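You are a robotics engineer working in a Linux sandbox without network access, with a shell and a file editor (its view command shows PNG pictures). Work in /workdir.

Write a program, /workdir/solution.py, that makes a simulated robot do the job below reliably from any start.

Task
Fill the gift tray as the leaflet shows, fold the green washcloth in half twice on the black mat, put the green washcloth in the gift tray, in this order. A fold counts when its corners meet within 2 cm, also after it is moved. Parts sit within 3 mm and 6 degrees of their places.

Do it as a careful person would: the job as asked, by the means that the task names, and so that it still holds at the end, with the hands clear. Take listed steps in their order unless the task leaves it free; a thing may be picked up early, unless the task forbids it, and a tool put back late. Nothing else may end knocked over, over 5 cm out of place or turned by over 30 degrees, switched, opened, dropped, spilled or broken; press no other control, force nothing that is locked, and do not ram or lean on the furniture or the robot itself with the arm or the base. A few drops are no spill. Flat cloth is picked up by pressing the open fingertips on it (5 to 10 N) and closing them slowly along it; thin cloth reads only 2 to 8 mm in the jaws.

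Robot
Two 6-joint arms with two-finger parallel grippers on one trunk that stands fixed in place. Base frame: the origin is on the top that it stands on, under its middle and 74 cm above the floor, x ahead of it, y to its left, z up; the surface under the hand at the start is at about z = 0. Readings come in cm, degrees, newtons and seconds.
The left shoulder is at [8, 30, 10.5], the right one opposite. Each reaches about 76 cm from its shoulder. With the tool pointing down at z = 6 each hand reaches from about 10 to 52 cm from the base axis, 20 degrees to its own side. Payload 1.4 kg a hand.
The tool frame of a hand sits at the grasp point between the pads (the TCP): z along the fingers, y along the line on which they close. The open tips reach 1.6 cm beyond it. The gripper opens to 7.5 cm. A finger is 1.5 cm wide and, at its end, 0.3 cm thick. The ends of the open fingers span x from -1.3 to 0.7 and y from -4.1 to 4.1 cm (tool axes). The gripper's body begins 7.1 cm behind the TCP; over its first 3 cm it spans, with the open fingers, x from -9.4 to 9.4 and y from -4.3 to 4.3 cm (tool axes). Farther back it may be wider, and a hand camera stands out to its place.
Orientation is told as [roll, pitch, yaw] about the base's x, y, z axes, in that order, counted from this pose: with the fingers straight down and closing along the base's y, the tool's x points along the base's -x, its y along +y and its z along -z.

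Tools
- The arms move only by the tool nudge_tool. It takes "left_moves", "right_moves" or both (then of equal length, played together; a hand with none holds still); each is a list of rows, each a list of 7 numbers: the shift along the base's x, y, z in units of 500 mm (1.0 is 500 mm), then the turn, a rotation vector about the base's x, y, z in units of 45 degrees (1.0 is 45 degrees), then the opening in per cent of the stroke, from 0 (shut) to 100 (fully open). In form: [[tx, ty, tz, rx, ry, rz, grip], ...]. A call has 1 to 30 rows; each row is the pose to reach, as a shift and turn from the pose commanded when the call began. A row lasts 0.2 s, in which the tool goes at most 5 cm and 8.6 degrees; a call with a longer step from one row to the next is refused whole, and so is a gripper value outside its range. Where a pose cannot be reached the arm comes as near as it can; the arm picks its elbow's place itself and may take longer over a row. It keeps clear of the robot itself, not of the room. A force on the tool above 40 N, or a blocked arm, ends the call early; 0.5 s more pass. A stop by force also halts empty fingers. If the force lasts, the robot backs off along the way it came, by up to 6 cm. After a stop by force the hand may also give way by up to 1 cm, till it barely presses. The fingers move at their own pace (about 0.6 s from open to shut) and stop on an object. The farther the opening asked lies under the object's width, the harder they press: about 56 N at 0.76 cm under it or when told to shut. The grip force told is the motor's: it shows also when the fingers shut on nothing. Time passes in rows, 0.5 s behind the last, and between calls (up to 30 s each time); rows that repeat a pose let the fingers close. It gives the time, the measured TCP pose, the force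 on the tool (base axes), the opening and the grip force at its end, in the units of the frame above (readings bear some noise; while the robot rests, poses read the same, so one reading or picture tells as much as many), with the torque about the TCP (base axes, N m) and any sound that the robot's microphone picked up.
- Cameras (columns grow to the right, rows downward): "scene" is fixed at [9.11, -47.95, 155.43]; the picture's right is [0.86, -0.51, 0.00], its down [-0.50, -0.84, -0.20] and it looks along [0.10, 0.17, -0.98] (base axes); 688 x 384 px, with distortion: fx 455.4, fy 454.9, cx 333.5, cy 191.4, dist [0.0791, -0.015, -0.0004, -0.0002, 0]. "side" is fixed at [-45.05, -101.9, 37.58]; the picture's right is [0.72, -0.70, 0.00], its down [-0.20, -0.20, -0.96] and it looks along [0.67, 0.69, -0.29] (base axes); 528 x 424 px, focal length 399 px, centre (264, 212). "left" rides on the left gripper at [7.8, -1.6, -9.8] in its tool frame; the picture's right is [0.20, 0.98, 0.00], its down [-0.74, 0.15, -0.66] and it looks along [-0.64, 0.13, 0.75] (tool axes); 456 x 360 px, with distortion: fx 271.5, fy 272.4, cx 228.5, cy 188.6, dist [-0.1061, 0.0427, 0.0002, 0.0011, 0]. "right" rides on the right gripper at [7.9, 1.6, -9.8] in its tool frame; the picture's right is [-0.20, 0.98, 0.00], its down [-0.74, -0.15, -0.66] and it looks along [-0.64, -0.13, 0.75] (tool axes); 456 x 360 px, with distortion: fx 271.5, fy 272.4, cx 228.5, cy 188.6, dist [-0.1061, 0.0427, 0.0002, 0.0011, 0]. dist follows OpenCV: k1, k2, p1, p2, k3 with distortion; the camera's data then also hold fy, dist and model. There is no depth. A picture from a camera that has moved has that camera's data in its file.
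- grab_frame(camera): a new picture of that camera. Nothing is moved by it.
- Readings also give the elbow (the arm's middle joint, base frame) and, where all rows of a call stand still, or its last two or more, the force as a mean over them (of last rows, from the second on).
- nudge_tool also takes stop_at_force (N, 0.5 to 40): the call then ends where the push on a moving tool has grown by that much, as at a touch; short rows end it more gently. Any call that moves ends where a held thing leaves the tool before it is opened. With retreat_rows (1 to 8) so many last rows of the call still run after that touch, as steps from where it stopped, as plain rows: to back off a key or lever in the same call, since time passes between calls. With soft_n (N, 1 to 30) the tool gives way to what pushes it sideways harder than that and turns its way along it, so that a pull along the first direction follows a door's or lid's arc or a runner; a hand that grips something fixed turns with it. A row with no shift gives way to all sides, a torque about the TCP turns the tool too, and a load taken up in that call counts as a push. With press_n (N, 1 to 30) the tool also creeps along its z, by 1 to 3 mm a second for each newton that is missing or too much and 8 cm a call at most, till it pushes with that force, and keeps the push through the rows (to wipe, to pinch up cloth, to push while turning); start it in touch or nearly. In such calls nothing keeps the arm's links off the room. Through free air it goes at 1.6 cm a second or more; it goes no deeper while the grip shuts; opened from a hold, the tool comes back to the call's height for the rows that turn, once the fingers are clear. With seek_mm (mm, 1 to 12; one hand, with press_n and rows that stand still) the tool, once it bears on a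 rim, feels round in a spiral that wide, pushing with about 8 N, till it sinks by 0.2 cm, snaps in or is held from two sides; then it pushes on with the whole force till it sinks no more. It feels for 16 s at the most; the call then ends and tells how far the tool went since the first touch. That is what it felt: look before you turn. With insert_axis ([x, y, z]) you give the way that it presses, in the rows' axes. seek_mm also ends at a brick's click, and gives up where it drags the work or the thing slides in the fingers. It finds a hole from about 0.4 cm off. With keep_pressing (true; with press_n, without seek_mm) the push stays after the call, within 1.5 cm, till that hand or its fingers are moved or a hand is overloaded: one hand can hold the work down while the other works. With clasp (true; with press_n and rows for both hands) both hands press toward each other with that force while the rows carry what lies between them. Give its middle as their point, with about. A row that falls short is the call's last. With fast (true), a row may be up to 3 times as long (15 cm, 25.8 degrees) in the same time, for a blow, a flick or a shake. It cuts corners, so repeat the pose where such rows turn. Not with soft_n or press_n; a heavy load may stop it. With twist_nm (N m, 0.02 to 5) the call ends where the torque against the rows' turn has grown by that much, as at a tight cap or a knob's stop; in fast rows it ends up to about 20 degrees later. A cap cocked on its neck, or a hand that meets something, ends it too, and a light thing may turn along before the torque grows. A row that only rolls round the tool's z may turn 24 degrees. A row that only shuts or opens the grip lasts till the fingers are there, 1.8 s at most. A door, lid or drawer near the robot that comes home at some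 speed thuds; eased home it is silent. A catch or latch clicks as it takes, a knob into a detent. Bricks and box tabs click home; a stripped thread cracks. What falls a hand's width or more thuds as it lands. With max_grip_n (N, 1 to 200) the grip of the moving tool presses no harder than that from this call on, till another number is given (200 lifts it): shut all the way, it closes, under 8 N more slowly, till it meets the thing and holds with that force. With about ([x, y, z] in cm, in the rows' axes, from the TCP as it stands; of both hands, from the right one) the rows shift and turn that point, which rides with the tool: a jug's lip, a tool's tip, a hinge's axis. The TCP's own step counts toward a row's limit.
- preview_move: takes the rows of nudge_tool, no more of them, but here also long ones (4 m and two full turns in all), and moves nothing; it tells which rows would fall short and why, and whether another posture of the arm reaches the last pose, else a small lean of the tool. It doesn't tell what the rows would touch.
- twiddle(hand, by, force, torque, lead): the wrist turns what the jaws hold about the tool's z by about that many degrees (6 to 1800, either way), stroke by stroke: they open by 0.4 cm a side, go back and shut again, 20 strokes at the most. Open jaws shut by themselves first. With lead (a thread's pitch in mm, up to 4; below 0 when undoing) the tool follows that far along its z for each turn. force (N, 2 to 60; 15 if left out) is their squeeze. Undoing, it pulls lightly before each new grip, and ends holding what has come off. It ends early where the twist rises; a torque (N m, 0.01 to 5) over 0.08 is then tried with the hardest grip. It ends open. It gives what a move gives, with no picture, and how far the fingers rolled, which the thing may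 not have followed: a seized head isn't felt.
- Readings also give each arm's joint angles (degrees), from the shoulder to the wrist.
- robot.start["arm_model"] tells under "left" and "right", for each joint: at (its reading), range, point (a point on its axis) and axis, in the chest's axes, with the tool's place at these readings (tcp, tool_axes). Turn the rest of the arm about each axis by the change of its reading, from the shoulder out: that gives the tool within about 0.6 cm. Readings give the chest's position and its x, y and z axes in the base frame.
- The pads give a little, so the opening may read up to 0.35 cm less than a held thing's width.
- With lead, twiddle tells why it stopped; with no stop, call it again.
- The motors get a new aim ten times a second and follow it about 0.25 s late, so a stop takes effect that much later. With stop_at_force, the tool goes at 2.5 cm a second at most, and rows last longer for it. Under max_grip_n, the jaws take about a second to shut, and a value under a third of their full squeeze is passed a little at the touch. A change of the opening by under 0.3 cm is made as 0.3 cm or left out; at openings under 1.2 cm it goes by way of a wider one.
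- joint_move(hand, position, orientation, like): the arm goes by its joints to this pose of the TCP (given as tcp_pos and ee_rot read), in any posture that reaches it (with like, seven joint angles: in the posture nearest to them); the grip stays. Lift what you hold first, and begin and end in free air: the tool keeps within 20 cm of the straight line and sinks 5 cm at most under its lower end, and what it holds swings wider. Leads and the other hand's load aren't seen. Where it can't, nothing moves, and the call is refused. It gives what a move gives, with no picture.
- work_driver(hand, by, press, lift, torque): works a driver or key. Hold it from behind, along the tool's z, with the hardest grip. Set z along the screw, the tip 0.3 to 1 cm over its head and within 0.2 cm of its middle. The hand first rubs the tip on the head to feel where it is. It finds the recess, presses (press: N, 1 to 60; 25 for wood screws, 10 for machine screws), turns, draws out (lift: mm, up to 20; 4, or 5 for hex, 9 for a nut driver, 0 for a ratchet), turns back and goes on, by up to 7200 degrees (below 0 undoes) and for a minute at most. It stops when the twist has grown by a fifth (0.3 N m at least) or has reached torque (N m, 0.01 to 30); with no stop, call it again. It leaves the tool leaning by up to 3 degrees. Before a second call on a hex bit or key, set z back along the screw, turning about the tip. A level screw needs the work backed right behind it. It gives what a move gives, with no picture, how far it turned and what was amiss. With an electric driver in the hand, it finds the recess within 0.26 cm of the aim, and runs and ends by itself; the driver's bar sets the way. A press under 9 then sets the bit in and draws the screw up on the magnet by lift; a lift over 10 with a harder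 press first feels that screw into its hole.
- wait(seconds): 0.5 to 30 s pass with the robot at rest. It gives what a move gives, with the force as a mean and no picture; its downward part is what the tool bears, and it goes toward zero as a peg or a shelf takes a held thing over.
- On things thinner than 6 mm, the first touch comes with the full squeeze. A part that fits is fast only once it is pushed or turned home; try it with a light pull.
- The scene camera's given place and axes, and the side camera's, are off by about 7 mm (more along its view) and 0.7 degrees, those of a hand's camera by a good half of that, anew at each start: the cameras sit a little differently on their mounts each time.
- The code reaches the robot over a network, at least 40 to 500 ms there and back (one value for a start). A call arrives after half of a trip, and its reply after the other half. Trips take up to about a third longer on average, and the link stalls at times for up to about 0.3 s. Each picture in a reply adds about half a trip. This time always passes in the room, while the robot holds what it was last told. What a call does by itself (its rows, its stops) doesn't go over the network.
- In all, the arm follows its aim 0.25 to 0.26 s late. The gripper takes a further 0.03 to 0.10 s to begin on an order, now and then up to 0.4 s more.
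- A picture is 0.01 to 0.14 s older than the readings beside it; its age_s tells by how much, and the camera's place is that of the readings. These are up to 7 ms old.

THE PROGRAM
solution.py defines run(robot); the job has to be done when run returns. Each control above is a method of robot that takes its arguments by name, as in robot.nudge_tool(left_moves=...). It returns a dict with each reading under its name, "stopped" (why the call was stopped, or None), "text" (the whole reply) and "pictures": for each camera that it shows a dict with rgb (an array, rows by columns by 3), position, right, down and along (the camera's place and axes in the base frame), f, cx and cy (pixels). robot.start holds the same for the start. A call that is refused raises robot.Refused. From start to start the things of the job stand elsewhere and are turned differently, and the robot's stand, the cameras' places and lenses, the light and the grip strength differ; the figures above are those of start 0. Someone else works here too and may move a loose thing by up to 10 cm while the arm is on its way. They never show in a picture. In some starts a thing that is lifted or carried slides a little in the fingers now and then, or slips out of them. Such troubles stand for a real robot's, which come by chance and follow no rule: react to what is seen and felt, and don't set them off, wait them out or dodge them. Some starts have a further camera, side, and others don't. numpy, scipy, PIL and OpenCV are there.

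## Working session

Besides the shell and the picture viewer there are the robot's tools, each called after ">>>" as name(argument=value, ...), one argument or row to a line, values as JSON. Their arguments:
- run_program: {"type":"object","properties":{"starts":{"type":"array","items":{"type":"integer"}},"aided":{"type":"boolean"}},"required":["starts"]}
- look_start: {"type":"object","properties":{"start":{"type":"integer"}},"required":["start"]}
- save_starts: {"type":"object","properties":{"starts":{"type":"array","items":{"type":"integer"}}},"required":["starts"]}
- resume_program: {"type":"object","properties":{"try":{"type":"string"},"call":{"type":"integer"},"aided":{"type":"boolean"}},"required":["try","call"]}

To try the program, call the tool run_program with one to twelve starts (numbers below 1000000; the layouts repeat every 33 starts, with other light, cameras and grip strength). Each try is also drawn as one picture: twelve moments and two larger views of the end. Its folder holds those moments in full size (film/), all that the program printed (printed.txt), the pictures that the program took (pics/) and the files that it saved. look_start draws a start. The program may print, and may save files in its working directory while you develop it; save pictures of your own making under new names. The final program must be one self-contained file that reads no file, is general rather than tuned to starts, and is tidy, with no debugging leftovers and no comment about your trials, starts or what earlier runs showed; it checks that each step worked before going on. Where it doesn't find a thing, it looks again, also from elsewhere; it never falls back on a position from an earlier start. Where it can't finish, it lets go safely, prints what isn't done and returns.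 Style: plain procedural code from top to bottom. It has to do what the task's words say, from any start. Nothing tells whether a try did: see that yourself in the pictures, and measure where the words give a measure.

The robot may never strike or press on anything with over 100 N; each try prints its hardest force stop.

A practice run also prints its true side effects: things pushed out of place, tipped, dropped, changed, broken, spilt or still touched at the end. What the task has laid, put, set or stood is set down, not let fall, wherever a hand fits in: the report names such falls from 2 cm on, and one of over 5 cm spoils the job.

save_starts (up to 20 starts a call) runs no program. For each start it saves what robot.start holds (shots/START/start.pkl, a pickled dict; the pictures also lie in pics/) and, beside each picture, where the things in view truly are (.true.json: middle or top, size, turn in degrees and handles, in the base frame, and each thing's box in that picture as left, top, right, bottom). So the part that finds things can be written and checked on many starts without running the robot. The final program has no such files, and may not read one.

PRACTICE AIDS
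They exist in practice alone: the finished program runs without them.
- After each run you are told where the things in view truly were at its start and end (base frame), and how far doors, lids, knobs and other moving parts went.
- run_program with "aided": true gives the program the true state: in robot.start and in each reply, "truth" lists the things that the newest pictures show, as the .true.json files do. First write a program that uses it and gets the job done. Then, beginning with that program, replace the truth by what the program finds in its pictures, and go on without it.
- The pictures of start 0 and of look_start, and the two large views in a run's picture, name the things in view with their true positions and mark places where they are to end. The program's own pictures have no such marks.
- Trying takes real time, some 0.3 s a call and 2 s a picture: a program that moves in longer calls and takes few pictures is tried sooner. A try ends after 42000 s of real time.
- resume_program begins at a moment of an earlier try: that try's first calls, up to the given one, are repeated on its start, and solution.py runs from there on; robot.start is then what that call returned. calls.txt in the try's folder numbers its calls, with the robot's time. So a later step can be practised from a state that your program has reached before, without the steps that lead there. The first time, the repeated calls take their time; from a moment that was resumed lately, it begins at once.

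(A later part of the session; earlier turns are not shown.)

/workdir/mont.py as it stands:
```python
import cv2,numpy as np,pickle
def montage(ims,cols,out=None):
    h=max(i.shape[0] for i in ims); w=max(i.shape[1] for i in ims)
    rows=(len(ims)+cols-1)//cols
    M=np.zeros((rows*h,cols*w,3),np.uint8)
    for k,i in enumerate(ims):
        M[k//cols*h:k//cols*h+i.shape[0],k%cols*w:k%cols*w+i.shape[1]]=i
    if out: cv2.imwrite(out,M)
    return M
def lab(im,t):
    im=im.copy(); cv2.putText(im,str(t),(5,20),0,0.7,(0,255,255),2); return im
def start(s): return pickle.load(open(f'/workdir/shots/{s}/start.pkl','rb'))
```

```bash
cd /workdir && cat src/b_fit.py
```

```text
# ---------------------------------------------------------------- pictures

def given_pose(picture):
    return make_pose(picture['position'],
                     np.column_stack([picture['right'], picture['down'], picture['along']]))


def make_view(camera, picture):
    """A picture with its lens, its best known pose, and which pixels the hand hides."""
    rgb = np.asarray(picture['rgb'], np.float32)[..., :3]
    lens = np.array([[picture['f'], 0, picture['cx']],
                     [0, picture.get('fy', picture['f']), picture['cy']], [0, 0, 1.0]])
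    view = SimpleNamespace(camera=camera, rgb=rgb * white_balance(camera, rgb), lens=lens,
                           dist=np.array(picture.get('dist', np.zeros(5)), float),
                           given=given_pose(picture), hidden=np.zeros(rgb.shape[:2], np.uint8))
    view.hsv = cv2.cvtColor(cv2.GaussianBlur(view.rgb, (0, 0), 0.7) / 255, cv2.COLOR_RGB2HSV)
    if camera in SIDE:
        view.read = view.given @ np.linalg.inv(state.mount[camera])
        view.gap = finger_gap(camera)
        for hull in hand_hulls(view.gap):
            cover(view.hidden, view, apply(np.linalg.inv(camera_in_tool(camera)), hull), 5)
    view.pose = camera_pose(view, state.estimate, np.zeros(6))
    return view


def look(camera):
    return make_view(camera, state.robot.grab_frame(camera=camera)['pictures'][camera])


def white_balance(camera, rgb):
    """Channel gains that make the table grey, from all of this camera's pictures so far."""
    pixels = cv2.blur(rgb, (5, 5))[::6, ::6].reshape(-1, 3)
    high, low = pixels.max(1), pixels.min(1)
    grey = pixels[(low > 0.72 * high) & (low > 90) & (high < 245)]
    state.greys[camera] = np.vstack([state.greys.get(camera, np.ones((1, 3))), grey])[-20000:]
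    greys = state.greys[camera]
    return np.median(greys.mean(1, keepdims=True) / greys, 0).astype(np.float32)


def camera_in_tool(hand, estimate=None):
    estimate = state.estimate if estimate is None else estimate
    return state.mount[hand] @ small_pose(estimate[SLOT[hand + ' camera']])


def camera_pose(view, estimate, play):
    if view.camera not in SIDE:
        return view.given @ small_pose(estimate[SLOT[view.camera + ' camera']] + 0.1 * play)
    tool = true_from_read(view.camera, view.read, estimate[SLOT[view.camera]])
    return tool @ small_pose(play) @ camera_in_tool(view.camera, estimate)


def tool_in(view):
    """Where the hand truly was when its camera took this picture."""
    return view.pose @ np.linalg.inv(camera_in_tool(view.camera))


def project(view, points):
    """Pixels of points given in the camera's frame; far off the picture if out of view."""
    flat = np.clip(points[..., :2] / np.maximum(points[..., 2:], 0.05), -30, 30)
    x, y = flat[..., 0], flat[..., 1]
    k1, k2, p1, p2, k3 = view.dist
    r2 = np.minimum(x * x + y * y, 2.0)
    gain = 1 + r2 * (k1 + r2 * (k2 + r2 * k3))
    bent = np.stack([x * gain + 2 * p1 * x * y + p2 * (r2 + 2 * x * x),
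                     y * gain + 2 * p2 * x * y + p1 * (r2 + 2 * y * y)], -1)
    return bent * view.lens[[0, 1], [0, 1]] + view.lens[:2, 2]


def pixels_of(view, points):
    return project(view, (np.asarray(points) - view.pose[:3, 3]) @ view.pose[:3, :3])


def rays_of(view, pixels):
    flat = cv2.undistortPoints(np.array(pixels, float).reshape(-1, 1, 2), view.lens, view.dist)
    return unit(np.column_stack([flat[:, 0], np.ones(len(flat))]) @ view.pose[:3, :3].T)


def sample(image, pixels, outside=0.0):
    where = pixels.reshape(len(pixels), -1, 2).astype(np.float32)
    values = cv2.remap(image, where, None, cv2.INTER_LINEAR, borderValue=(outside,) * 4)
    return values.reshape(pixels.shape[:-1] + image.shape[2:])


def in_sight(view, pixels):
    return sample(view.hidden.astype(np.float32), pixels, 1.0) < 0.01


def cover(mask, view, points, margin):
    """Marks the outline of a convex body, given in the camera's frame."""
    between = (points[:, None] + points) / 2
    outline = cv2.convexHull(project(view, between.reshape(-1, 3)).round().astype(np.int32))
    cv2.fillConvexPoly(mask, outline, 1)
    if margin:
        cv2.polylines(mask, [outline], True, 1, 2 * margin)


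def hand_hulls(gap):
    """Convex pieces of the fingers and the palm, in the tool's frame."""
    tip = [[0.7, 0, 1.4], [-0.6, 0, 1.4], [0.7, 0.3, 1.4], [0.8, 0.7, -1.4], [0.8, 0, -2.2],
           [-3.3, 0, -2.2]]
    root = [[0.8, 0.7, -1.4], [0.8, 0, -1.4], [-3.3, 0, -2.2], [0.9, 2.2, -4.9], [0.9, 2.0, -6.8],
            [0.9, 0, -6.8], [-6, 0, -4.6], [-9.4, 0, -5.6], [-9.4, 2.0, -6.8]]
    palm = [[x, y, z] for x in (-9, 0.3) for y in (-5, 5) for z in (-6.8, -9)]
    return [(np.array(piece) + [0, gap / 2, 0]) * [1, side, 1]
            for piece in (tip, root) for side in (1, -1)] + [np.array(palm)]


# ---------------------------------------------------------------- fitting edges
# An outline is an array with a row for each edge point: its place, the edge's direction,
# the direction across it, and the mix of red, green and blue that grows along the latter.

BRIGHTER = np.array([0.3, 0.5, 0.2])
LESS_BROWN = np.array([-0.5, 0.0, 1.0])


def straight_edge(first, last, across, tint, count):
    points = np.linspace(first, last, 2 * count + 1)[1::2]
    rest = np.array([unit(points[-1] - points[0]), across, tint])
    return np.concatenate([points[:, None], np.tile(rest, (count, 1, 1))], 1)


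def round_edge(centre, radius, tint, count):
    outward, sideways = arm_plane(np.linspace(0, 2 * np.pi, count, endpoint=False))
    return np.stack([centre + radius * outward, sideways, outward, np.tile(tint, (count, 1))], 1)


def box_edge(size, eye, tint):
    """The outline of a flat box as seen from the eye."""
    edges = []
    for outward, sideways in zip(*arm_plane(np.arange(4) * np.pi / 2)):
        middle, half = outward * size / 2, sideways * size * 0.485
        if (eye - middle) @ outward < 0:
            middle = middle + UP * size[2]
        edges.append(straight_edge(middle - half, middle + half, outward, tint, 48))
    return np.concatenate(edges)


def placed(pose, outline):
    moved = outline.copy()
    moved[:, :3] = outline[:, :3] @ pose[:3, :3].T
    moved[:, 0] += pose[:3, 3]
    return moved


def in_picture(view, outline):
    """Pixels of an outline given in the camera's frame, and the directions across it."""
    pixels = project(view, outline[:, 0])
    along = unit(project(view, outline[:, 0] + 0.01 * outline[:, 1]) - pixels)
    across = along[:, ::-1] * [-1, 1]
    outward = project(view, outline[:, 0] + 0.01 * outline[:, 2]) - pixels
    return pixels, across * np.sign((across * outward).sum(1))[:, None]


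def find_edges(image, pixels, across, tint, reach):
    """How far across from each pixel the steepest rise lies, and how steep it is."""
    steps = np.arange(-reach - 1, reach + 1.01, 0.5)
    along = across[:, ::-1] * [-1, 1]
    line = pixels[:, None] + steps[:, None] * across[:, None]
    colours = sum(sample(image, line + side * along[:, None]) for side in (-1.5, 0, 1.5)) / 3
    profile = (colours * tint[:, None]).sum(-1)
    slope = profile[:, 2:] - profile[:, :-2]
    best = np.clip(slope.argmax(1), 1, slope.shape[1] - 2)
    before, peak, after = (slope[np.arange(len(best)), best + k] for k in (-1, 0, 1))
    fine = (before - after) / np.minimum(2 * (before - 2 * peak + after), -1e-9)
    return steps[best + 1] + 0.5 * np.clip(fine, -1, 1), peak


def sweep_edges(view, pixels, across, tint, reach):
    """The shift and roll of the picture that best lays all points on edges, as their offsets."""
    soft = cv2.GaussianBlur(view.rgb, (0, 0), 1 + reach / 20)
    free = (1 - view.hidden)[..., None]
    slope_x, slope_y = np.gradient(soft, axis=1) * free, np.gradient(soft, axis=0) * free
    steps = np.linspace(-reach, reach, 25)
    shifts = np.stack(np.meshgrid(steps, steps), -1).reshape(-1, 1, 2)
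    rolled = (pixels - pixels.mean(0))[:, ::-1] * [-1, 1]
    best_score, best = -np.inf, None
    for roll in np.radians(np.arange(-6, 6.1, 2)):
        moves = shifts + roll * rolled
        slope = (sample(slope_x, pixels + moves) * across[:, :1]
                 + sample(slope_y, pixels + moves) * across[:, 1:])
        score = np.clip((slope * tint).sum(-1), -2, 2).sum(1)
        if score.max() > best_score:
            best_score, best = score.max(), moves[score.argmax()]
    return (best * across).sum(1)


def fit_outline(view, outline_for, guess, doubt, reaches, sweep=0, image=None, start=None):
    """Finds the values that lay outline_for(values), in the camera's frame, on the edges.

    Returns the values, their covariance, and how many of the points in sight fit.
    """
    image = cv2.GaussianBlur(view.rgb if image is None else image, (0, 0), 0.7)
    values, prior = guess if start is None else start, np.linalg.inv(doubt)
    for stage, reach in enumerate(([reaches[0]] if sweep else []) + list(reaches)):
        outline = outline_for(values)
        pixels, across = in_picture(view, outline)
        seen = in_sight(view, pixels)
        if seen.sum() < 8:
            return SimpleNamespace(values=guess, doubt=doubt, count=0, share=0.0)
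        pixels, across, tint = pixels[seen], across[seen], outline[seen, 3]
        if sweep and stage == 0:
            offsets, trust = sweep_edges(view, pixels, across, tint, sweep), 1.0
        else:
            offsets, slope = find_edges(image, pixels, across, tint, reach)
            trust = np.clip((slope - 1) / 5, 0, 1) * in_sight(view, pixels + offsets[:, None] * across)
        effect = np.column_stack([
            ((project(view, outline_for(values + step)[seen, 0]) - pixels) * across).sum(1) / 1e-5
            for step in 1e-5 * np.eye(len(values))])
        change, width = np.zeros(len(values)), reach / 3
        for _ in range(5):
            weight = trust / (1 + ((offsets - effect @ change) / width) ** 2) / (2 * width) ** 2
            normal = effect.T @ (effect * weight[:, None]) + prior
            change = np.linalg.solve(normal, effect.T @ (weight * offsets) - prior @ (values - guess))
        values = values + change
    fits = (abs(offsets - effect @ change) < 1.0) & (trust > 0.2)
    return SimpleNamespace(values=values, doubt=np.linalg.inv(normal), count=fits.sum(),
                           share=fits.mean())


# ---------------------------------------------------------------- calibration

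def absorb(slots, fit):
    """Takes a fit of these slots of the estimate over, and what follows for the others."""
    count = len(slots)
    gain = state.doubt[:, slots] @ np.linalg.inv(state.doubt[np.ix_(slots, slots)])
    state.estimate = state.estimate + gain @ (fit.values[:count] - state.estimate[slots])
    doubt = state.doubt - gain @ (state.doubt[np.ix_(slots, slots)] - fit.doubt[:count, :count]) @ gain.T
    state.doubt = (doubt + doubt.T) / 2


def finger_outline(gap):
    """Those edges of the fingers that the hand's camera sees against the background."""
    pieces = [([0.678, 0.299, 1.18], [0.775, 0.661, -1.32], [0, 1, 0], 10),
              ([0.784, 0.768, -1.67], [0.836, 1.9, -4.52], [0, 1, 0], 12),
              ([-0.75, 0, 1.17], [-3.1, 0, -2.03], [0, -1, 0], 12),
              ([0.45, 0, 1.38], [-0.35, 0, 1.41], [0, -1, 0], 4),
              ([0.67, 0.11, 1.38], [0.67, 0.16, 1.38], [0, 0, 1], 2)]
    edges = []
    for side in (1, -1):
        for first, last, across, count in pieces:
            first, last = ((np.array(end) + [0, gap / 2, 0]) * [1, side, 1] for end in (first, last))
            edges.append(straight_edge(first, last, np.array(across) * [1, side, 1], BRIGHTER, count))
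    return np.concatenate(edges)


def register_fingers(view):
    """Finds from the open fingers' outline how the camera sits on the hand."""
    hand, outline = view.camera, finger_outline(view.gap)
    slots = SLOT[hand + ' camera']
    bare = SimpleNamespace(**{**vars(view), 'hidden': np.zeros_like(view.hidden)})
    fit = fit_outline(
        bare, lambda mount: placed(np.linalg.inv(state.mount[hand] @ small_pose(mount)), outline),
        state.estimate[slots], state.doubt[np.ix_(slots, slots)], (25, 16, 10, 6, 3, 2, 2),
        image=np.repeat(view.rgb.max(2, keepdims=True), 3, 2))
    if fit.share > 0.7:
        absorb(slots, fit)
    return fit.share > 0.7


def tray_outline(eye):
    half = TRAY_SIZE[0] / 2 - TRAY_WALL
    edges = [box_edge(TRAY_SIZE, eye, LESS_BROWN)]
    if eye[1] < STRIP_EDGE:
        edges.append(straight_edge([-half, STRIP_EDGE, TRAY_SIZE[2]], [half, STRIP_EDGE, TRAY_SIZE[2]],
                                   [0, -1, 0], BRIGHTER, 40))
    for centre, glass in zip(RECESSES, state.seated):
        if glass is None:
            rim = round_edge(centre, RECESS_RADIUS, BRIGHTER, 40)
            to_eye = eye - rim[:, 0]
            edges.append(rim[(to_eye * rim[:, 2]).sum(1) < 0.9 * to_eye[:, 2]])
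    return np.concatenate(edges)


def register(view, sweep=0):
    """Refines the view's pose and the whole estimate by the tray's and the mat's edges."""
    names = [view.camera + ' camera', 'tray', 'mat'] + [view.camera] * (view.camera in SIDE)
    slots = np.concatenate([SLOT[name] for name in names])
    eye = {name: apply(np.linalg.inv(flat_pose(known(name))), view.pose[:3, 3]) for name in ('tray', 'mat')}
    outlines = {'tray': tray_outline(eye['tray']), 'mat': box_edge(MAT_SIZE, eye['mat'], BRIGHTER)}

    def outline_for(values):
        estimate = state.estimate.copy()
        estimate[slots] = values[:-6]
        into_camera = np.linalg.inv(camera_pose(view, estimate, values[-6:]))
        return np.concatenate([placed(into_camera @ flat_pose(estimate[SLOT[name]]), outline)
                               for name, outline in outlines.items()])

    doubt = np.diag(np.r_[np.zeros(len(slots)), np.square(PLAY)])
    doubt[:-6, :-6] = state.doubt[np.ix_(slots, slots)]
    fit = fit_outline(view, outline_for, np.r_[state.estimate[slots], np.zeros(6)], doubt,
                      (12, 9, 6, 4, 2.5, 2, 2), sweep)
    view.fit = fit
    if fit.count < 40 or fit.share < 0.45:
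        return False
    absorb(slots, fit)
    view.pose = camera_pose(view, state.estimate, fit.values[-6:])
    return True


def start_up(robot):
    start = robot.start
    state.robot, state.reading = robot, start
    state.base = {hand: np.r_[start['arm_model'][hand]['point'][0][:2], 0.0] + start['chest position']
                  for hand in SIDE}
    state.mount = {hand: np.linalg.inv(read_pose(hand)) @ given_pose(start['pictures'][hand])
                   for hand in SIDE}
    state.opening = {hand: finger_gap(hand) for hand in SIDE}
    state.doubt = np.diag(np.square(np.concatenate(list(DOUBT.values()))))
    state.estimate = np.zeros(len(state.doubt))
    state.greys = {}
    state.parts, state.leaflet = [], None
    state.seated = [None] * len(RECESSES)
```

```bash
cd /workdir && cat src/c_motion.py src/d_find.py
```

```text
# ---------------------------------------------------------------- keeping clear

def hand_balls(hand, opening):
    """The hand as balls (x, y, z, radius) in the tool's frame."""
    balls = []
    for z, back, thick in ((1.6, -0.6, 0.3), (0.4, -1.5, 0.5), (-0.8, -2.4, 0.7), (-2, -3.3, 1.0),
                           (-3.4, -5.2, 1.5), (-4.8, -9.4, 2.1), (-7, -9.4, 2.2)):
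        for x in np.linspace(back, 0.8, int(2.5 - back / 1.5)):
            balls += [[x, side * (opening / 2 + y), z, 0] for side in (1, -1) for y in (0, thick)]
    balls += [[x, y, -7.6, 1.3] for x in (-8, -4.4, -1) for y in (-4, 0, 4)]
    balls += [[-4.4, 0, z, 3.3] for z in (-10, -13, -16.5)]
    camera = state.mount[hand][:3, 3]
    balls += [[*point, 0.7] for point in np.linspace([-1, 0, -11], camera, 4, endpoint=False)]
    return np.array(balls + [[*camera, 1.9]])


def to_post(points, foot, radius, height, axis=UP):
    along = (points - foot) @ axis
    out = np.linalg.norm(points - foot - along[..., None] * axis, axis=-1) - radius
    above = abs(along - height / 2) - height / 2
    return np.hypot(np.maximum(out, 0), np.maximum(above, 0)) + np.minimum(np.maximum(out, above), 0)


def to_box(points, pose, size):
    beyond = abs((points - pose[:3, 3]) @ pose[:3, :3]) - np.asarray(size) / 2
    return np.linalg.norm(np.maximum(beyond, 0), axis=-1) + np.minimum(beyond.max(-1), 0)


def to_rod(points, first, last, radius):
    along = (last - first)[..., None, :]
    offset = points - first[..., None, :]
    share = np.clip((offset * along).sum(-1) / (along ** 2).sum(-1), 0, 1)
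    return np.linalg.norm(offset - share[..., None] * along, axis=-1) - radius


def clearance(hand, poses, opening, skip=(), load=None):
    """The least distance from the arm, and from what it holds, to the things around."""
    joints = joints_of(hand, poses)
    shoulder, elbow, wrist, centre = arm_points(hand, joints)
    balls = hand_balls(hand, opening)
    if load is not None:
        balls = np.vstack([balls, load])
    forward = tilted(arm_plane(joints[..., 0])[0], joints[..., 1:4].sum(-1) + ELBOW_OFFSET - np.pi / 2)
    arm = np.stack([centre + 6.5 * forward, wrist, (2 * wrist + elbow) / 3, (wrist + 2 * elbow) / 3], -2)
    own = apply(poses, balls[:, :3])
    points, radii = np.concatenate([own, arm], -2), np.r_[balls[:, 3], [4.2] * 4]
    away = [to_post(points, np.zeros(3), MAST_RADIUS, 150)]
    away += [to_post(points, part.foot, SIZES[part.kind][0],
                     SIZES[part.kind][1] + WICK * (part.kind in CANDLES), part.axis)
             for part in state.parts if not any(part is other for other in skip)]
    away += [to_box(points, *box) for name, box in obstacles().items() if name not in skip]
    itself = np.minimum(to_rod(own, shoulder, elbow, 4.0), to_post(own, state.base[hand] * [1, 1, 0], 5.0, 13))
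    return np.minimum((np.min(away, 0) - radii).min(-1), (itself - balls[:, 3]).min(-1))


def obstacles():
    boxes = {'tray': (shifted(flat_pose(known('tray')), UP * TRAY_SIZE[2] / 2), TRAY_SIZE)}
    for hand, base in state.base.items():
        boxes[hand + ' foot'] = make_pose(base * [1, 1, 0], np.eye(3)), FOOT_SIZE
    if state.leaflet is not None:
        boxes['leaflet'] = state.leaflet, LEAFLET_SIZE
    return boxes


# ---------------------------------------------------------------- moving

def between(first, last, count):
    """Evenly spaced poses after the first, up to the last."""
    shares = np.arange(1, count + 1)[:, None] / count
    turns = Rotation.from_rotvec(shares * turn_between(first, last), degrees=True).as_matrix()
    return make_pose(first[:3, 3] + shares * (last[:3, 3] - first[:3, 3]), turns @ first[:3, :3])


def eased(hand, poses):
    """The poses, tipped outward or inward by as little as brings them within reach."""
    poses = np.array(poses)
    leans = np.radians(sorted(np.arange(-30, 70), key=abs))
    for k in np.flatnonzero(~reachable(hand, poses)):
        sideways = arm_plane(joints_of(hand, poses[k])[0])[1]
        turns = Rotation.from_rotvec(-leans[:, None] * sideways).as_matrix()
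        options = make_pose(poses[k, :3, 3], turns @ poses[k, :3, :3])
        poses[k] = options[reachable(hand, options).argmax()]
    return poses


def follow(paths, opening=None, step=3.5, hold=0, **options):
    """Moves the hands together through their lists of poses; returns why it stopped, if so."""
    reads = {hand: np.concatenate([[read_pose(hand)], pose_from(hand, read_joints(hand, np.array(path)))])
             for hand, path in paths.items()}
    sizes = np.max([np.maximum(np.linalg.norm(np.diff(read[:, :3, 3], axis=0), axis=1) / step,
                               np.linalg.norm(turn_between(read[:-1], read[1:]), axis=1) / 7.5)
                    for read in reads.values()], 0)
    counts = np.maximum(np.ceil(sizes), 1).astype(int)
    dense = {hand: np.concatenate([read[:1]] + [between(*leg) for leg in zip(read, read[1:], counts)]
                                  + [read[-1:]] * hold) for hand, read in reads.items()}
    if opening is not None:
        state.opening.update({hand: opening for hand in paths})
    for first in range(0, counts.sum() + hold, 30):
        rows = {hand: rows_for(poses[first], poses[first + 1:first + 31], state.opening[hand])
                for hand, poses in dense.items()}
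        if nudge(rows, **options):
            break
    return state.reading['stopped']


def rows_for(origin, poses, openings):
    grips = np.clip(np.broadcast_to(openings, len(poses)) / OPEN * 100, 0, 100)
    return np.column_stack([(poses[:, :3, 3] - origin[:3, 3]) / 50, turn_between(origin, poses) / 45, grips])


def nudge(rows, **options):
    moves = {hand + '_moves': np.round(table, 5).tolist() for hand, table in rows.items()}
    state.reading = state.robot.nudge_tool(**moves, **options)
    return state.reading['stopped']


def grip(hands, openings, **options):
    """Works the fingers through these openings while the hands stand still."""
    state.opening.update({hand: openings[-1] for hand in hands})
    still = np.tile(np.eye(4), (len(openings), 1, 1))
    return nudge({hand: rows_for(np.eye(4), still, np.array(openings)) for hand in hands}, **options)


def nudge_by(hand, shift, **options):
    return follow({hand: [shifted(hand_pose(hand), shift)]}, **options)


def swing_path(hand, first, last, height):
    """Up to this height, round the arm's base, and down to the last pose."""
    raised = eased(hand, [shifted(pose, UP * max(height - pose[2, 3], 0)) for pose in (first, last)])
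    joints = joints_of(hand, raised)
    offsets = raised[:, :3, 3] - state.base[hand]
    polar = np.column_stack([np.hypot(offsets[:, 0], offsets[:, 1]),
                             np.arctan2(offsets[:, 1], offsets[:, 0]), raised[:, 2, 3]])
    radius, angle, level = np.linspace(*polar, 61).T
    places = (state.base[hand] + radius[:, None] * arm_plane(angle)[0]) * [1, 1, 0] + level[:, None] * UP
    across = make_pose(places, pose_from(hand, np.linspace(*joints, 61))[:, :3, :3])
    legs = [np.concatenate([[first], between(first, raised[0], 15)]), across,
            np.concatenate([raised[1:], between(raised[1], last, 15)])]
    return [eased(hand, leg) for leg in legs]


def thinned(leg):
    """As few of a fine path's poses as make rows of a brisk length."""
    lengths = np.maximum(np.linalg.norm(np.diff(leg[:, :3, 3], axis=0), axis=1) / 3.0,
                         np.linalg.norm(turn_between(leg[:-1], leg[1:]), axis=1) / 6.3)
    gone = np.r_[0, np.cumsum(lengths)]
    marks = np.linspace(0, gone[-1], int(np.ceil(gone[-1] - 0.02)) + 1)[1:]
    return list(leg[abs(gone - marks[:, None]).argmin(1)])


def plan_travel(hand, goal, skip=(), load=None):
    """A way to the goal at the lowest height that keeps clear of everything."""
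    here, opening = hand_pose(hand), state.opening[hand]
    ends = clearance(hand, np.array([here, goal]), opening, skip, load)
    best_room, best = -np.inf, None
    for height in np.arange(min(here[2, 3], goal[2, 3]), 26, 1.5):
        up, across, down = legs = swing_path(hand, here, goal, height)
        room = min(clearance(hand, up, opening, skip, load).min() - min(ends[0] - 0.3, 1.0),
                   clearance(hand, across, opening, skip, load).min() - min(ends.min() + 1.0, 1.8),
                   clearance(hand, down, opening, skip, load).min() - min(ends[1] - 0.3, 1.0))
        if room > best_room + 0.05:
            best_room, best = room, legs
        if room >= 0:
            break
    up, across, down = (thinned(leg) for leg in best)
    return up + up[-1:] + across + (across[-1:] if down else []) + down + [goal]


def travel(goals, opening=None, skip=(), load=None):
    """Takes one or both hands through free air to their goals."""
    if opening is not None:
        state.opening.update({hand: opening for hand in goals})
    paths = {hand: plan_travel(hand, goal, skip, load) for hand, goal in goals.items()}
    length = max(len(path) for path in paths.values())
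    return follow({hand: path + path[-1:] * (length - len(path)) for hand, path in paths.items()})


def heading(hand, point):
    """Yaw in degrees of the way from the arm's base to the point."""
    offset = np.asarray(point)[..., :2] - state.base[hand][:2]
    return np.degrees(np.arctan2(offset[..., 1], offset[..., 0]))


# ---------------------------------------------------------------- finding things

def paint(view, name):
    """How much each pixel has the colour of this thing, from 0 to 1."""
    middle, spread, palest, deepest, darkest = COLOURS[name]
    hue, saturation, value = np.moveaxis(view.hsv, -1, 0)
    margins = [(spread - abs((hue - middle + 180) % 360 - 180)) / 4, 2.5 * (saturation / palest - 1),
               (deepest - saturation) / 0.06, (value - darkest) / 0.06]
    return np.clip(np.min(margins, 0) + 0.5, 0, 1).astype(np.float32)


def table_grid(step):
    return np.stack(np.meshgrid(np.arange(-20, 80, step), np.arange(-100, 90, step), 0.0,
                                indexing='ij'), -1)[:, :, 0]


def find_patch(views, name, size):
    """Where a rectangle of this colour and size most likely lies: x, y and turn."""
    grid = table_grid(0.5)
    seen = np.max([sample(paint(view, name) * (1 - view.hidden), pixels_of(view, grid + UP * size[2]))
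                   for view in views], 0)
    offsets = np.stack(np.meshgrid(*[np.arange(-25, 25.1, 0.5)] * 2, 0.0, indexing='ij'), -1)[:, :, 0]
    best_score, best = 0.0, None
    for turn in np.radians(np.arange(-20, 21, 4)):
        beyond = (abs(apply(flat_pose([0, 0, -turn]), offsets)) - np.asarray(size) / 2)[..., :2].max(-1)
        inside, around = beyond < 0, (beyond > 0) & (beyond < 3)
        score = cv2.filter2D(seen, -1, inside / inside.sum() - 0.5 * around / around.sum(),
                             borderType=cv2.BORDER_CONSTANT) - 0.1 * abs(turn)
        if score.max() > best_score:
            best_score, best = score.max(), np.r_[grid.reshape(-1, 3)[score.argmax(), :2], turn]
    return best if best_score > 0.3 else None


def box_corners(pose, size):
    signs = np.array([[x, y, z] for x in (-1, 1) for y in (-1, 1) for z in (-1, 1)])
    return apply(pose, signs * np.asarray(size) / 2)


def covered_by(view, points, margin=0):
    mask = np.zeros_like(view.hidden)
    seen = apply(np.linalg.inv(view.pose), points)
    if (seen[:, 2] > 1).any():
        cover(mask, view, np.maximum(seen, [-np.inf, -np.inf, 1]), margin)
    return mask


def silhouette(kind, foot, axis, eye, count):
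    """Points round a part's outline as seen from the eye, with the outline's direction and
    the direction out of it. Feet may be given for many places at once."""
    radius, height = SIZES[kind]
    along = ((eye - foot) @ axis)[..., None]
    radial = eye - foot - along * axis
    towards = unit(radial + 1e-6)
    sideways = np.cross(axis, towards)
    graze = np.arccos(np.minimum(radius / np.linalg.norm(radial, axis=-1, keepdims=True), 0.999))
    shares = np.linspace(-1, 1, 2 * count + 1)[1::2]
    pieces = []
    for level, end, facing in ((0, -1, along < 0), (height, 1, along > height)):
        angles = np.where(facing, np.pi + shares * (np.pi - graze), shares * graze)
        pieces.append((angles, np.full(count, level), np.full(count, end)))
    for side in (1, -1):
        pieces.append((side * graze + 0 * shares[::2], height * (shares[::2] + 1) / 2, 0 * shares[::2]))
    angles, levels, ends = (np.concatenate(column, -1)[..., None] for column in zip(*pieces))
    outward = np.cos(angles) * towards[..., None, :] + np.sin(angles) * sideways[..., None, :]
    return (foot[..., None, :] + radius * outward + levels * axis,
            np.where(ends == 0, axis, np.cross(axis, outward)), outward + ends * axis)


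def part_hull(part, spare=0.0):
    radius, height = SIZES[part.kind]
    first = unit(np.cross(part.axis, [0.3, 0.9, 0.1]))
    angles = np.linspace(0, 2 * np.pi, 12, endpoint=False)[:, None]
    ring = (radius * 1.02 + spare) * (np.cos(angles) * first + np.sin(angles) * np.cross(part.axis, first))
    return np.vstack([part.foot + ring + level * part.axis for level in (-spare, height + spare)])


def evidence_of(view, kind):
    """The picture as two layers: this kind's colour, and where that colour says anything."""
    own = paint(view, kind)
    boxes = obstacles()
    unclear = view.hidden | covered_by(view, box_corners(*boxes['tray']), 2) * (paint(view, 'wood') > 0.2)
    if 'leaflet' in boxes:
        unclear = unclear | covered_by(view, box_corners(*boxes['leaflet']))
    others = np.max([paint(view, other) for other in SIZES if other not in (kind, 'cream')], 0)
    clear = (1 - unclear) * (1 - others * (1 - own))
    return np.dstack([own * clear, clear]).astype(np.float32)


def likeness(view, evidence, kind, feet, axis):
    """How well a part at each of these places explains the picture, and how much of it shows."""
    rim = silhouette(kind, feet, axis, view.pose[:3, 3], 8)[0]
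    middle = feet[:, None] + axis * SIZES[kind][1] / 2
    core, inner, close, outer = (sample(evidence, pixels_of(view, middle + scale * (rim - middle))).mean(1)
                                 for scale in (0.4, 0.85, 1.2, 1.5))
    inside, outside = (core + 2 * inner) / 3, (close + outer) / 2
    return inside[:, 0] / (inside[:, 1] + 0.1) - outside[:, 0] / (outside[:, 1] + 0.05), inside[:, 1]


def nearby(foot, reach, count=9):
    steps = np.linspace(-reach, reach, count)
    return foot + np.stack(np.meshgrid(steps, steps, 0.0), -1).reshape(-1, 3)


def blur_of(view, foot):
    """How far off a place on the table may be that is read from this view."""
    offset = view.pose[:3, 3] - foot
    return 0.8 if view.camera == 'scene' else 0.1 + 0.012 * (offset @ offset) / max(offset[2] - 3, 1)


def standing_parts(view, evidence, kind):
    """The upright parts of this kind that the picture shows on the table."""
    feet = table_grid(1.0).reshape(-1, 3)
    feet = feet[(np.linalg.norm((feet - state.base['right'])[:, :2], axis=1) < REACH)
                & (to_box(feet, *obstacles()['tray']) > 1.5)]
    feet = feet[sample(evidence, pixels_of(view, feet + UP * SIZES[kind][1] / 2)[:, None])[:, 0, 0] > 0.1]
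    scores = likeness(view, evidence, kind, feet, UP)[0] if len(feet) else np.zeros(0)
    found = []
    while scores.max(initial=0) > 0.4:
        close = nearby(feet[scores.argmax()], 1.0)
        fine, shown = likeness(view, evidence, kind, close, UP)
        best = fine > fine.max() - 0.02
        foot = close[best].mean(0)
        if fine.max() > 0.55 and shown[best].mean() > 0.55 and blur_of(view, foot) < 2.2:
            found.append(SimpleNamespace(kind=kind, foot=foot, axis=UP, score=fine.max(),
                                         blur=blur_of(view, foot), loose=True))
        scores[np.linalg.norm(feet - foot, axis=1) < 4.5] = 0
    return found


def forget(part):
    state.parts = [other for other in state.parts if other is not part]


def notice(view):
    """Brings the list of loose parts up to date with this picture."""
    for kind in SIZES:
        evidence = evidence_of(view, kind)
        for part in [part for part in state.parts if part.kind == kind and part.loose]:
            if view.camera in SIDE and blur_of(view, part.foot) < 1.5:
                scores, shown = likeness(view, evidence, kind, nearby(part.foot, 2.0), part.axis)
                if scores.max() < 0.3 and np.median(shown) > 0.7:
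                    forget(part)
        for new in standing_parts(view, evidence, kind):
            same = [part for part in state.parts if np.linalg.norm(part.foot - new.foot) < 3.8]
            if not same:
                state.parts.append(new)
            elif same[0].kind == kind and same[0].loose and (
                    new.blur < same[0].blur or np.linalg.norm(same[0].foot - new.foot) > 3 * new.blur):
                vars(same[0]).update(vars(new))


def fit_part(view, part, shift, tilt):
    """The part as its outline in this picture shows it, or None if the outline is not there.

    It is sought within about this shift (cm along each base axis) and tilt (degrees).
    """
    into_camera = np.linalg.inv(view.pose)
    half = SIZES[part.kind][1] / 2

    def place(values):
        axis = small_pose(values)[:3, :3] @ part.axis
        return part.foot + half * (part.axis - axis) + values[:3], axis

    def outline_with(tints):
        def outline_for(values):
            rows = silhouette(part.kind, *place(values), view.pose[:3, 3], 30)
            return placed(into_camera, np.stack([*rows, np.broadcast_to(tints, rows[0].shape)], 1))
        return outline_for

    doubt = np.diag(np.square(np.r_[np.broadcast_to(shift, 3), np.radians([tilt] * 3)]))
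    colour = cv2.GaussianBlur(paint(view, part.kind), (0, 0), 1.5)
    rough = fit_outline(view, outline_with(BRIGHTER), np.zeros(6), doubt, (24, 16, 10, 6, 4),
                        image=np.dstack([-60 * colour] * 3))
    pixels, across = in_picture(view, outline_with(BRIGHTER)(rough.values))
    inside, outside = (sample(cv2.blur(view.rgb, (3, 3)), pixels + step * across) for step in (-4, 4))
    fit = fit_outline(view, outline_with(unit(outside - inside)), np.zeros(6), doubt, (3, 2, 2),
                      start=rough.values)
    if fit.count < 20 or fit.share < 0.5:
        return None
    foot, axis = place(fit.values)
    return SimpleNamespace(**{**vars(part), 'foot': foot, 'axis': axis, 'share': fit.share})
```

```bash
cd /workdir && cat src/dev.py src/xlib.py src/x5.py; cat off.py t10.py
```

```text
# ======================= development wrapper (not part of the final program)
import os, pickle, builtins, traceback, time as _time
np.set_printoptions(precision=2, suppress=True, linewidth=220)
_out = open('out.txt', 'w')
def log(*a): builtins.print(*a, file=_out, flush=True)
def print(*a, **k): log('PRINT', *a); builtins.print(*a, **k)
START = int(os.getcwd().split('start')[-1].split('_')[0]) if 'start' in os.getcwd() else 0
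LOG = []; TRUTH = {}; TAG = ['']
def true(name): return TRUTH.get(name, [])
def snapshot(): return {k: pickle.loads(pickle.dumps(v)) for k, v in vars(state).items() if k not in ('robot', 'greys', 'reading', 'views')}
class Spy:
    def __init__(s, robot):
        s.robot = robot; s.start = robot.start; s.n = 0; s.last = s.lean(robot.start); s.see(robot.start)
        LOG.append(dict(kind='start', start={k: v for k, v in robot.start.items()}))
    def lean(s, r): return {k: v for k, v in r.items() if k not in ('pictures', 'truth', 'text', 'arm_model')}
    def see(s, r):
        if r.get('truth'):
            for n in {t['name'] for t in r['truth']}: TRUTH[n] = [t for t in r['truth'] if t['name'] == n]
    def __getattr__(s, name):
        if name == 'Refused': return s.robot.Refused
        def call(**k):
            t = _time.time(); r = getattr(s.robot, name)(**k); s.n += 1; s.see(r)
            if name == 'grab_frame':
                import inspect
                who = '<'.join(f.function for f in inspect.stack(0)[1:5] if f.function not in ('look', 'call'))
                LOG.append(dict(kind='pic', n=s.n, cam=k['camera'], tag=TAG[0], who=who, pic=r['pictures'][k['camera']], truth=r.get('truth'), r=s.last, state=snapshot()))
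                log(f"#{s.n} pic {k['camera']} {who}")
            elif name != 'preview_move':
                s.last = s.lean(r); hs = [h for h in SIDE if h + '_moves' in k] or list(SIDE)
                extra = r["text"].split("chest axes")[-1].split("]]", 1)[-1].replace("\n", " ").strip()[:260]
                n = len(k.get(hs[0] + '_moves', []))
                LOG.append(dict(kind='move', n=s.n, args=k, r=s.last, extra=extra))
                log(f"#{s.n} t={r['time_s']} {n}r {_time.time()-t:.0f}s", {a: b for a, b in k.items() if 'moves' not in a} or '', *[f"| {h[0]} {r[h+'_tcp_pos']} {r[h+'_ee_rot']} F{r[h+'_force']} g{r[h+'_finger_gap']}" for h in hs], r['stopped'] or '', extra)
            return r
        return call
def run(robot):
    try: MAIN(Spy(robot))
    except Exception: log(traceback.format_exc()); builtins.print('EXC', traceback.format_exc()[-300:])
    finally: pickle.dump(LOG, open('log.pkl', 'wb'))
def dev_setup(robot):
    start_up(robot)
    for h in SIDE: register_fingers(make_view(h, robot.start['pictures'][h]))
    global DY
    DY = dy = 30 if START % 33 in (13, 19, 24) else 0
    state.estimate[SLOT['tray']] = [28.8, -32 + dy, 0]; state.estimate[SLOT['mat']] = [29.8, 1.5 + dy, 0]
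    u = unit(np.array([17, 0, 26.5])); state.leaflet = make_pose(np.array([55.7, -25 + dy, 13.3]), np.column_stack([np.cross([0, 1, 0], u), [0, 1, 0], u]))
    for t in true('votive glass') + sum([true(c + ' votive candle') for c in ('blue', 'purple', 'cream', 'pink')], []):
        state.parts.append(SimpleNamespace(foot=np.r_[t['centre'][:2], 0], radius=t['size'][0] / 2, height=t['size'][2], wick=0))
    return dy
def mine(P): return apply(flat_pose(known('mat')) @ np.linalg.inv(flat_pose([29.8, 1.5 + DY, 0])), P)
def dev_calibrate():
    for k, (l, r) in enumerate([(((22, 17, 13), -30, 5), ((24, -16, 13), 30, 5)), (((38, 19, 12), -70, 10), ((36, -18, 13), 70, 15)), (((40, 15, 11), 0, 15), ((38, -12, 12), 10, 20))]):
        if DY: l, r = [(((26, 45, 13), 20, 5), ((22, 5, 13), 60, 10)), (((38, 45, 12), -40, 10), ((34, 0, 13), 70, 20)), (((38, 24, 11), 20, 15), ((24, 16, 12), 70, 25))][k]
        travel({'left': tool_pose(*l), 'right': tool_pose(*r)}, OPEN)
        for h in SIDE: register(look(h), sweep=45 if k == 0 else 0)
def cloth(tag, cams=('scene',)):
    TAG[0] = tag
    for c in cams: look(c)
    t = true('green washcloth')[0]; c = np.array(t['own_corners']); TAG[0] = ''
    d = np.linalg.norm(c[:, None] - c, axis=2)
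    log('CLOTH', tag, c.tolist(), 'top', t['top_z'], 'open', t.get('lies_open'), 'f1 %.1f %.1f all %.1f' % (d[0, 3], d[1, 2], d.max()), 'outline', np.array(t['corners'])[:, :2].tolist())
    return mine(c)
def tip_pose(p, yaw, lean, u=None, tilt=0):
    R = tool_pose(np.zeros(3), yaw, lean)[:3, :3]
    if u is not None: R = Rotation.from_rotvec(np.cross(u, UP) * tilt, degrees=True).as_matrix() @ R
    return make_pose(np.array(p, float) - 1.4 * R[:, 2], R)
def tips(h): return apply(hand_pose(h), [0, 0, 1.4])
def pinch(spec, tag, force=7, m=1.2, dz=0, tmax=0):
    """spec: hand -> (edge point, inward, depth, yaw, lean)"""
    H = list(spec); d = spec[H[0]][2]; g = min(d + m, 7.5)
    def at(h, gap, z=0):
        E, u, d, yaw, lean = spec[h]; t = min(np.degrees(np.arcsin(min(dz / max(gap, .01), 1))), tmax); r = np.radians(t); gap = max(gap, .8)
        return tip_pose(E * [1, 1, 0] + u * (d - gap / 2 * np.cos(r)) + UP * (z + max(gap / 2 * np.sin(r), .6 * dz - gap / 2 * np.sin(r))), yaw, lean, u, t)
    travel({h: at(h, g, 3) for h in H}, g)
    for h in H: look(h)
    follow({h: [at(h, g, 0.7)] for h in H})
    grip(H, [g] * 4, press_n=force)
    log('touch', *[tips(h) - spec[h][0] * [1, 1, 0] for h in H])
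    for _ in range(4):
        g0 = max(finger_gap(h) for h in H); gs = np.r_[np.linspace(g0, 1.6, max(int((g0 - 1.6) / 0.35), 0) + 1)[1:], 0]
        rows = {h: rows_for(at(h, g0), np.array([at(h, x if x else min(g0, 1.6)) for x in gs]), gs) for h in H}
        state.opening.update({h: 0 for h in H})
        if not nudge(rows, press_n=force): break
    log('pinched', tag, *[(tips(h) - spec[h][0] * [1, 1, 0], finger_gap(h)) for h in H])
    if tag != 'f1': cloth(tag + ' pinch', H[:1])
def go(paths, **k):
    for _ in range(3):
        if not follow(paths, **k): return
        cut = min(int(np.argmin([np.linalg.norm(p[:3, 3] - hand_pose(h)[:3, 3]) for p in paths[h]])) for h in paths)
        paths = {h: paths[h][min(cut + 1, len(paths[h]) - 1):] for h in paths}
def let_go(H, g=3):
    rows = {h: rows_for(np.eye(4), make_pose(np.array([.1, .2, .3, 1, 2.5, 5, 7])[:, None] * UP, np.eye(3)), np.array([1.4, 2.2, g, g, g, g, g])) for h in H}
    state.opening.update({h: g for h in H})
    if nudge(rows): follow({h: eased(h, [shifted(hand_pose(h), UP * 6)]) for h in H})
def arc(h, p, q, yl, height, ts):
    return list(eased(h, [tip_pose(p + (q - p) * t + UP * height * min(1, 2.5 * t, 2.5 * (1 - t)), *yl) for t in ts]))
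def MAIN(robot):
    dev_setup(robot); dev_calibrate(); v = VARIANTS.index(START); X = np.array([1., 0, 0]); Y = np.array([0, 1., 0])
    d = 3.1; c = cloth('start'); ts = np.linspace(0, 1, 17)[1:]; K = dict(left=(3, 0), right=(2, 1))
    spec = {h: (c[a] - SIDE[h] * Y * 1.2, -X, d, -90 * SIDE[h], 18) for h, (a, b) in K.items()}
    pinch(spec, 'f1'); P = {h: tips(h) for h in K}
    land = lambda h, c: c[K[h][1]] * [1, 1, 0] - SIDE[h] * Y * 1.3 - Y * .3 + X * (d - 1.4) + UP * 1.3
    go({h: arc(h, P[h], land(h, c), spec[h][3:], 8, ts[:12]) for h in K}); c = cloth('f1 mid', ['left', 'right'])
    go({h: arc(h, P[h], land(h, c), spec[h][3:], 8, ts[12:]) for h in K}); log('tips', *[tips(h) - c[K[h][1]] for h in K])
    let_go(list(K))
    travel({'left': tool_pose([22, 12, 13], -50, 12), 'right': tool_pose([22, -20, 13], 50, 12)}, OPEN); c = cloth('F1', ['left', 'right', 'scene'])
    travel({'right': tool_pose([30, -36, 13], 0, 5)}); h = 'left'
    off, d = 6, 4
    end = lambda c, a, b: (c[a] + c[b]) / 2 * [1, 1, 0] + X * off
    pinch({h: (end(c, 0, 3), -Y, d, 0, 3)}, 'f2', m=1.5, dz=0.5, tmax=10); p = tips(h); land = lambda c: end(c, 1, 2) + Y * (d - 1.5) - X * .3 + UP * 2
    go({h: arc(h, p, land(c), (0, 4), 9, ts[:12])}); c = cloth('f2 mid', ['left'])
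    go({h: arc(h, p, land(c), (0, 4), 9, ts[12:])}); log('tips', tips(h) - end(c, 1, 2))
    let_go([h])
    travel({'left': tool_pose([30, 36, 13], 0, 5)}); travel({'right': tool_pose([24, -9, 13], 45, 5)}, OPEN); c = cloth('F2', ['right', 'scene']); h = 'right'
    off, d, H, tmax, tmid, rel = [(4, 4.5, 5, 25, 15, 'rev'), (4, 4.5, 7, 25, 15, 'rev'), (4, 4.5, 9, 25, 15, 'lift'), (6.5, 4.5, 5, 25, 15, 'rev'), (6.5, 4.5, 7, 25, 15, 'lift'), (6.5, 4.5, 14.5, 25, -35, 'rev'),
        (2.5, 4.5, 7, 25, 15, 'rev'), (4, 3.8, 7, 32, 15, 'rev'), (4, 4.5, 14.5, 25, 10, 'rev'), ('c', 4.8, 7, 30, 15, 'rev'), ('c', 4.8, 19.5, 30, -30, 'rev'), (5.2, 5.2, 6, 25, 15, 'rev')][v]
    corner = np.r_[c[:, :2].min(0) * .7 + c[:, :2].mean(0) * .3, 0]; bay = apply(flat_pose(known('tray')), BAY_CENTRE); lean = 5
    if off == 'c': E, u, yaw, L, goal = corner, unit(X + Y), -45, 19.5 - d, bay + [-7.5, -7.5, 0]
    else: E, u, yaw, L, goal = corner + X * off, Y, 0, 14.3 - d, bay + [-8 + off, -7.2, 0]
    pinch({h: (E, u, d, yaw, lean)}, 'tr', 7, 1.5, 1.25, tmax); p = tips(h); q = goal + u * (d - .5) + UP * 1.3
    if H > 10:
        A = np.radians(np.arange(15, 91, 15)); bow = lambda a: np.array([np.cos(a), np.sin(a)]) * (0.5 + 0.5 / (np.cos(a) + np.sin(a)))
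        up = [p + u * L * (1 - bow(a)[0]) * .7 + UP * L * bow(a)[1] for a in A]; top = H - L - .5
        down = [q + u * (L * (1 - bow(a)[0]) * .85) + UP * L * bow(a)[1] for a in A[::-1]]
        path = up + [up[-1] + UP * top] + list(np.linspace(up[-1], down[0], 9)[1:] + UP * top); tilts = list(np.linspace(tmax, tmid, 7)[1:]) + [tmid] * 9
        rest = [down[0] + UP * top / 2] + down + [q]; tilts2 = [tmid] + list(np.linspace(tmid, 10, 7))
    else:
        at = lambda P, z: P * [1, 1, 0] + UP * z
        if off == 'c': mid = q + u * 9; path = [at(p, H / 2 + 1), at(p + [3, -1, 0], H), at(p + [9, -3, 0], H), at(mid + [2, 5, 0], H), at(mid, H)]
        else: mid = q + u * 8; path = [at(p + [.7, 0, 0], H / 2 + 1), at(p + [2.5, -1, 0], H), at(p * [0, 1, 0] + X * q[0] - Y * 5, H), at(mid, H)]
        tilts = [tmax] + [(tmax + tmid) / 2] + [tmid] * 3; rest = [at(q + u * 4, H * .7 + .5), at(q + u * 1.5, 3.2), q]; tilts2 = [tmid, 12, 10]
    go({h: list(eased(h, [tip_pose(x, yaw, lean, u, t) for x, t in zip(path, tilts)]))}, step=2); cloth('tr mid', ['right', 'side'])
    go({h: list(eased(h, [tip_pose(x, yaw, lean, u, t) for x, t in zip(rest, tilts2)]))}, step=2); cloth('tr land', ['right'])
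    if rel == 'lift': let_go([h], 4)
    else:
        grip([h], [0] * 2, press_n=4); log('set down', tips(h) - goal)
        gs = np.linspace(1.3, d + 1, 9); state.opening[h] = d + 1
        nudge({h: rows_for(np.eye(4), make_pose(-(gs[:, None] - .8) / 2 * u, np.eye(3)), gs)}); cloth('tr open', ['right'])
        nudge_by(h, UP * 7, step=2)
    travel({'right': tool_pose([28, -29, 14], 10, 5)}, OPEN); c = cloth('END', ['right', 'scene'])
    k = c[0] * [1, 1, 0]; travel({h: tip_pose(k + [2, 2, 6], 0, 5)}, 1.5); follow({h: [tip_pose(k + [2, 2, 2.2], 0, 5)]}, step=1.5); grip([h], [1.5] * 6, press_n=8); nudge_by(h, UP * 8, step=2); cloth('PAT', ['right'])
VARIANTS = [0, 1, 2, 4, 5, 6, 7, 8, 9, 10, 11, 12]
# offline helpers: loads the sources into one namespace
import glob,pickle,sys,time
from mont import montage,lab,start
for f in sorted(glob.glob('/workdir/src/[a-z]_*.py')): exec(compile(open(f).read(),f,'exec'))
np.set_printoptions(precision=2,suppress=True,linewidth=200)
def fake(st): start_up(SimpleNamespace(start=st))
def draw(view,outl=(),scale=1,hid=True):
    im=np.clip(view.rgb[...,::-1],0,255).astype(np.uint8).copy()
    if hid:
        c,_=cv2.findContours(view.hidden,cv2.RETR_LIST,cv2.CHAIN_APPROX_NONE); cv2.drawContours(im,c,-1,(255,0,255),1)
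    im=cv2.resize(im,None,fx=scale,fy=scale,interpolation=cv2.INTER_CUBIC)
    for P in outl:
        for a in (pixels_of(view,P)+.5)*scale-.5:
            if abs(a).max()<5000: cv2.circle(im,(int(a[0]*16),int(a[1]*16)),14,(0,255,255),-1,cv2.LINE_AA,4)
    return im
def fixtures(view):
    T,M=flat_pose(known('tray')),flat_pose(known('mat'))
    return [placed(T,tray_outline(apply(np.linalg.inv(T),view.pose[:3,3])))[:,0],placed(M,box_edge(MAT_SIZE,apply(np.linalg.inv(M),view.pose[:3,3]),BRIGHTER))[:,0]]
from off import *
import json
def truth(s):
    T={}
    for cam in start(s)['pictures']:
        for t in json.load(open(f'shots/{s}/pics/000_{cam}.true.json'))['things']:
            if 'votive' in t['name']: T[tuple(t['centre'])]=t['name'].split()[0].replace('votive','glass')
    return T
if __name__=='__main__':
  ims=[]
  for s in range(40):
    st=start(s); fake(st); dy=30*(s%33 in(13,19,24)); t0=time.time()
    V={c:make_view(c,p) for c,p in st['pictures'].items()}
    a=find_patch([V['scene']],'wood',TRAY_SIZE); b=find_patch([V['scene']],'cloth',CLOTH_SIZE)
    if a is None or b is None: print(s,'NONE',a,b); continue
    state.estimate[SLOT['tray']]=a; state.estimate[SLOT['mat']]=b
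    ok=register(V['scene'],sweep=8); notice(V['scene']); T=truth(s); e=[]; fp=[]
    for p in state.parts:
        d=min([np.hypot(*(p.foot[:2]-c[:2])) for c,k in T.items() if k==p.kind])
        (e.append(d) if d<3.5 else fp.append((p.kind,*p.foot[:2].round().tolist(),round(float(p.score),2))))
    print(s,(a-[28.8,-32+dy,0])*[1,1,57],(b-[29.8,1.5+dy,0])*[1,1,57],int(ok),'%.2f'%V['scene'].fit.share,known('tray')[:2]-[28.8,-32+dy],len(e),'%.1f'%max(e,default=0),fp)
  print(time.time()-t0)
```

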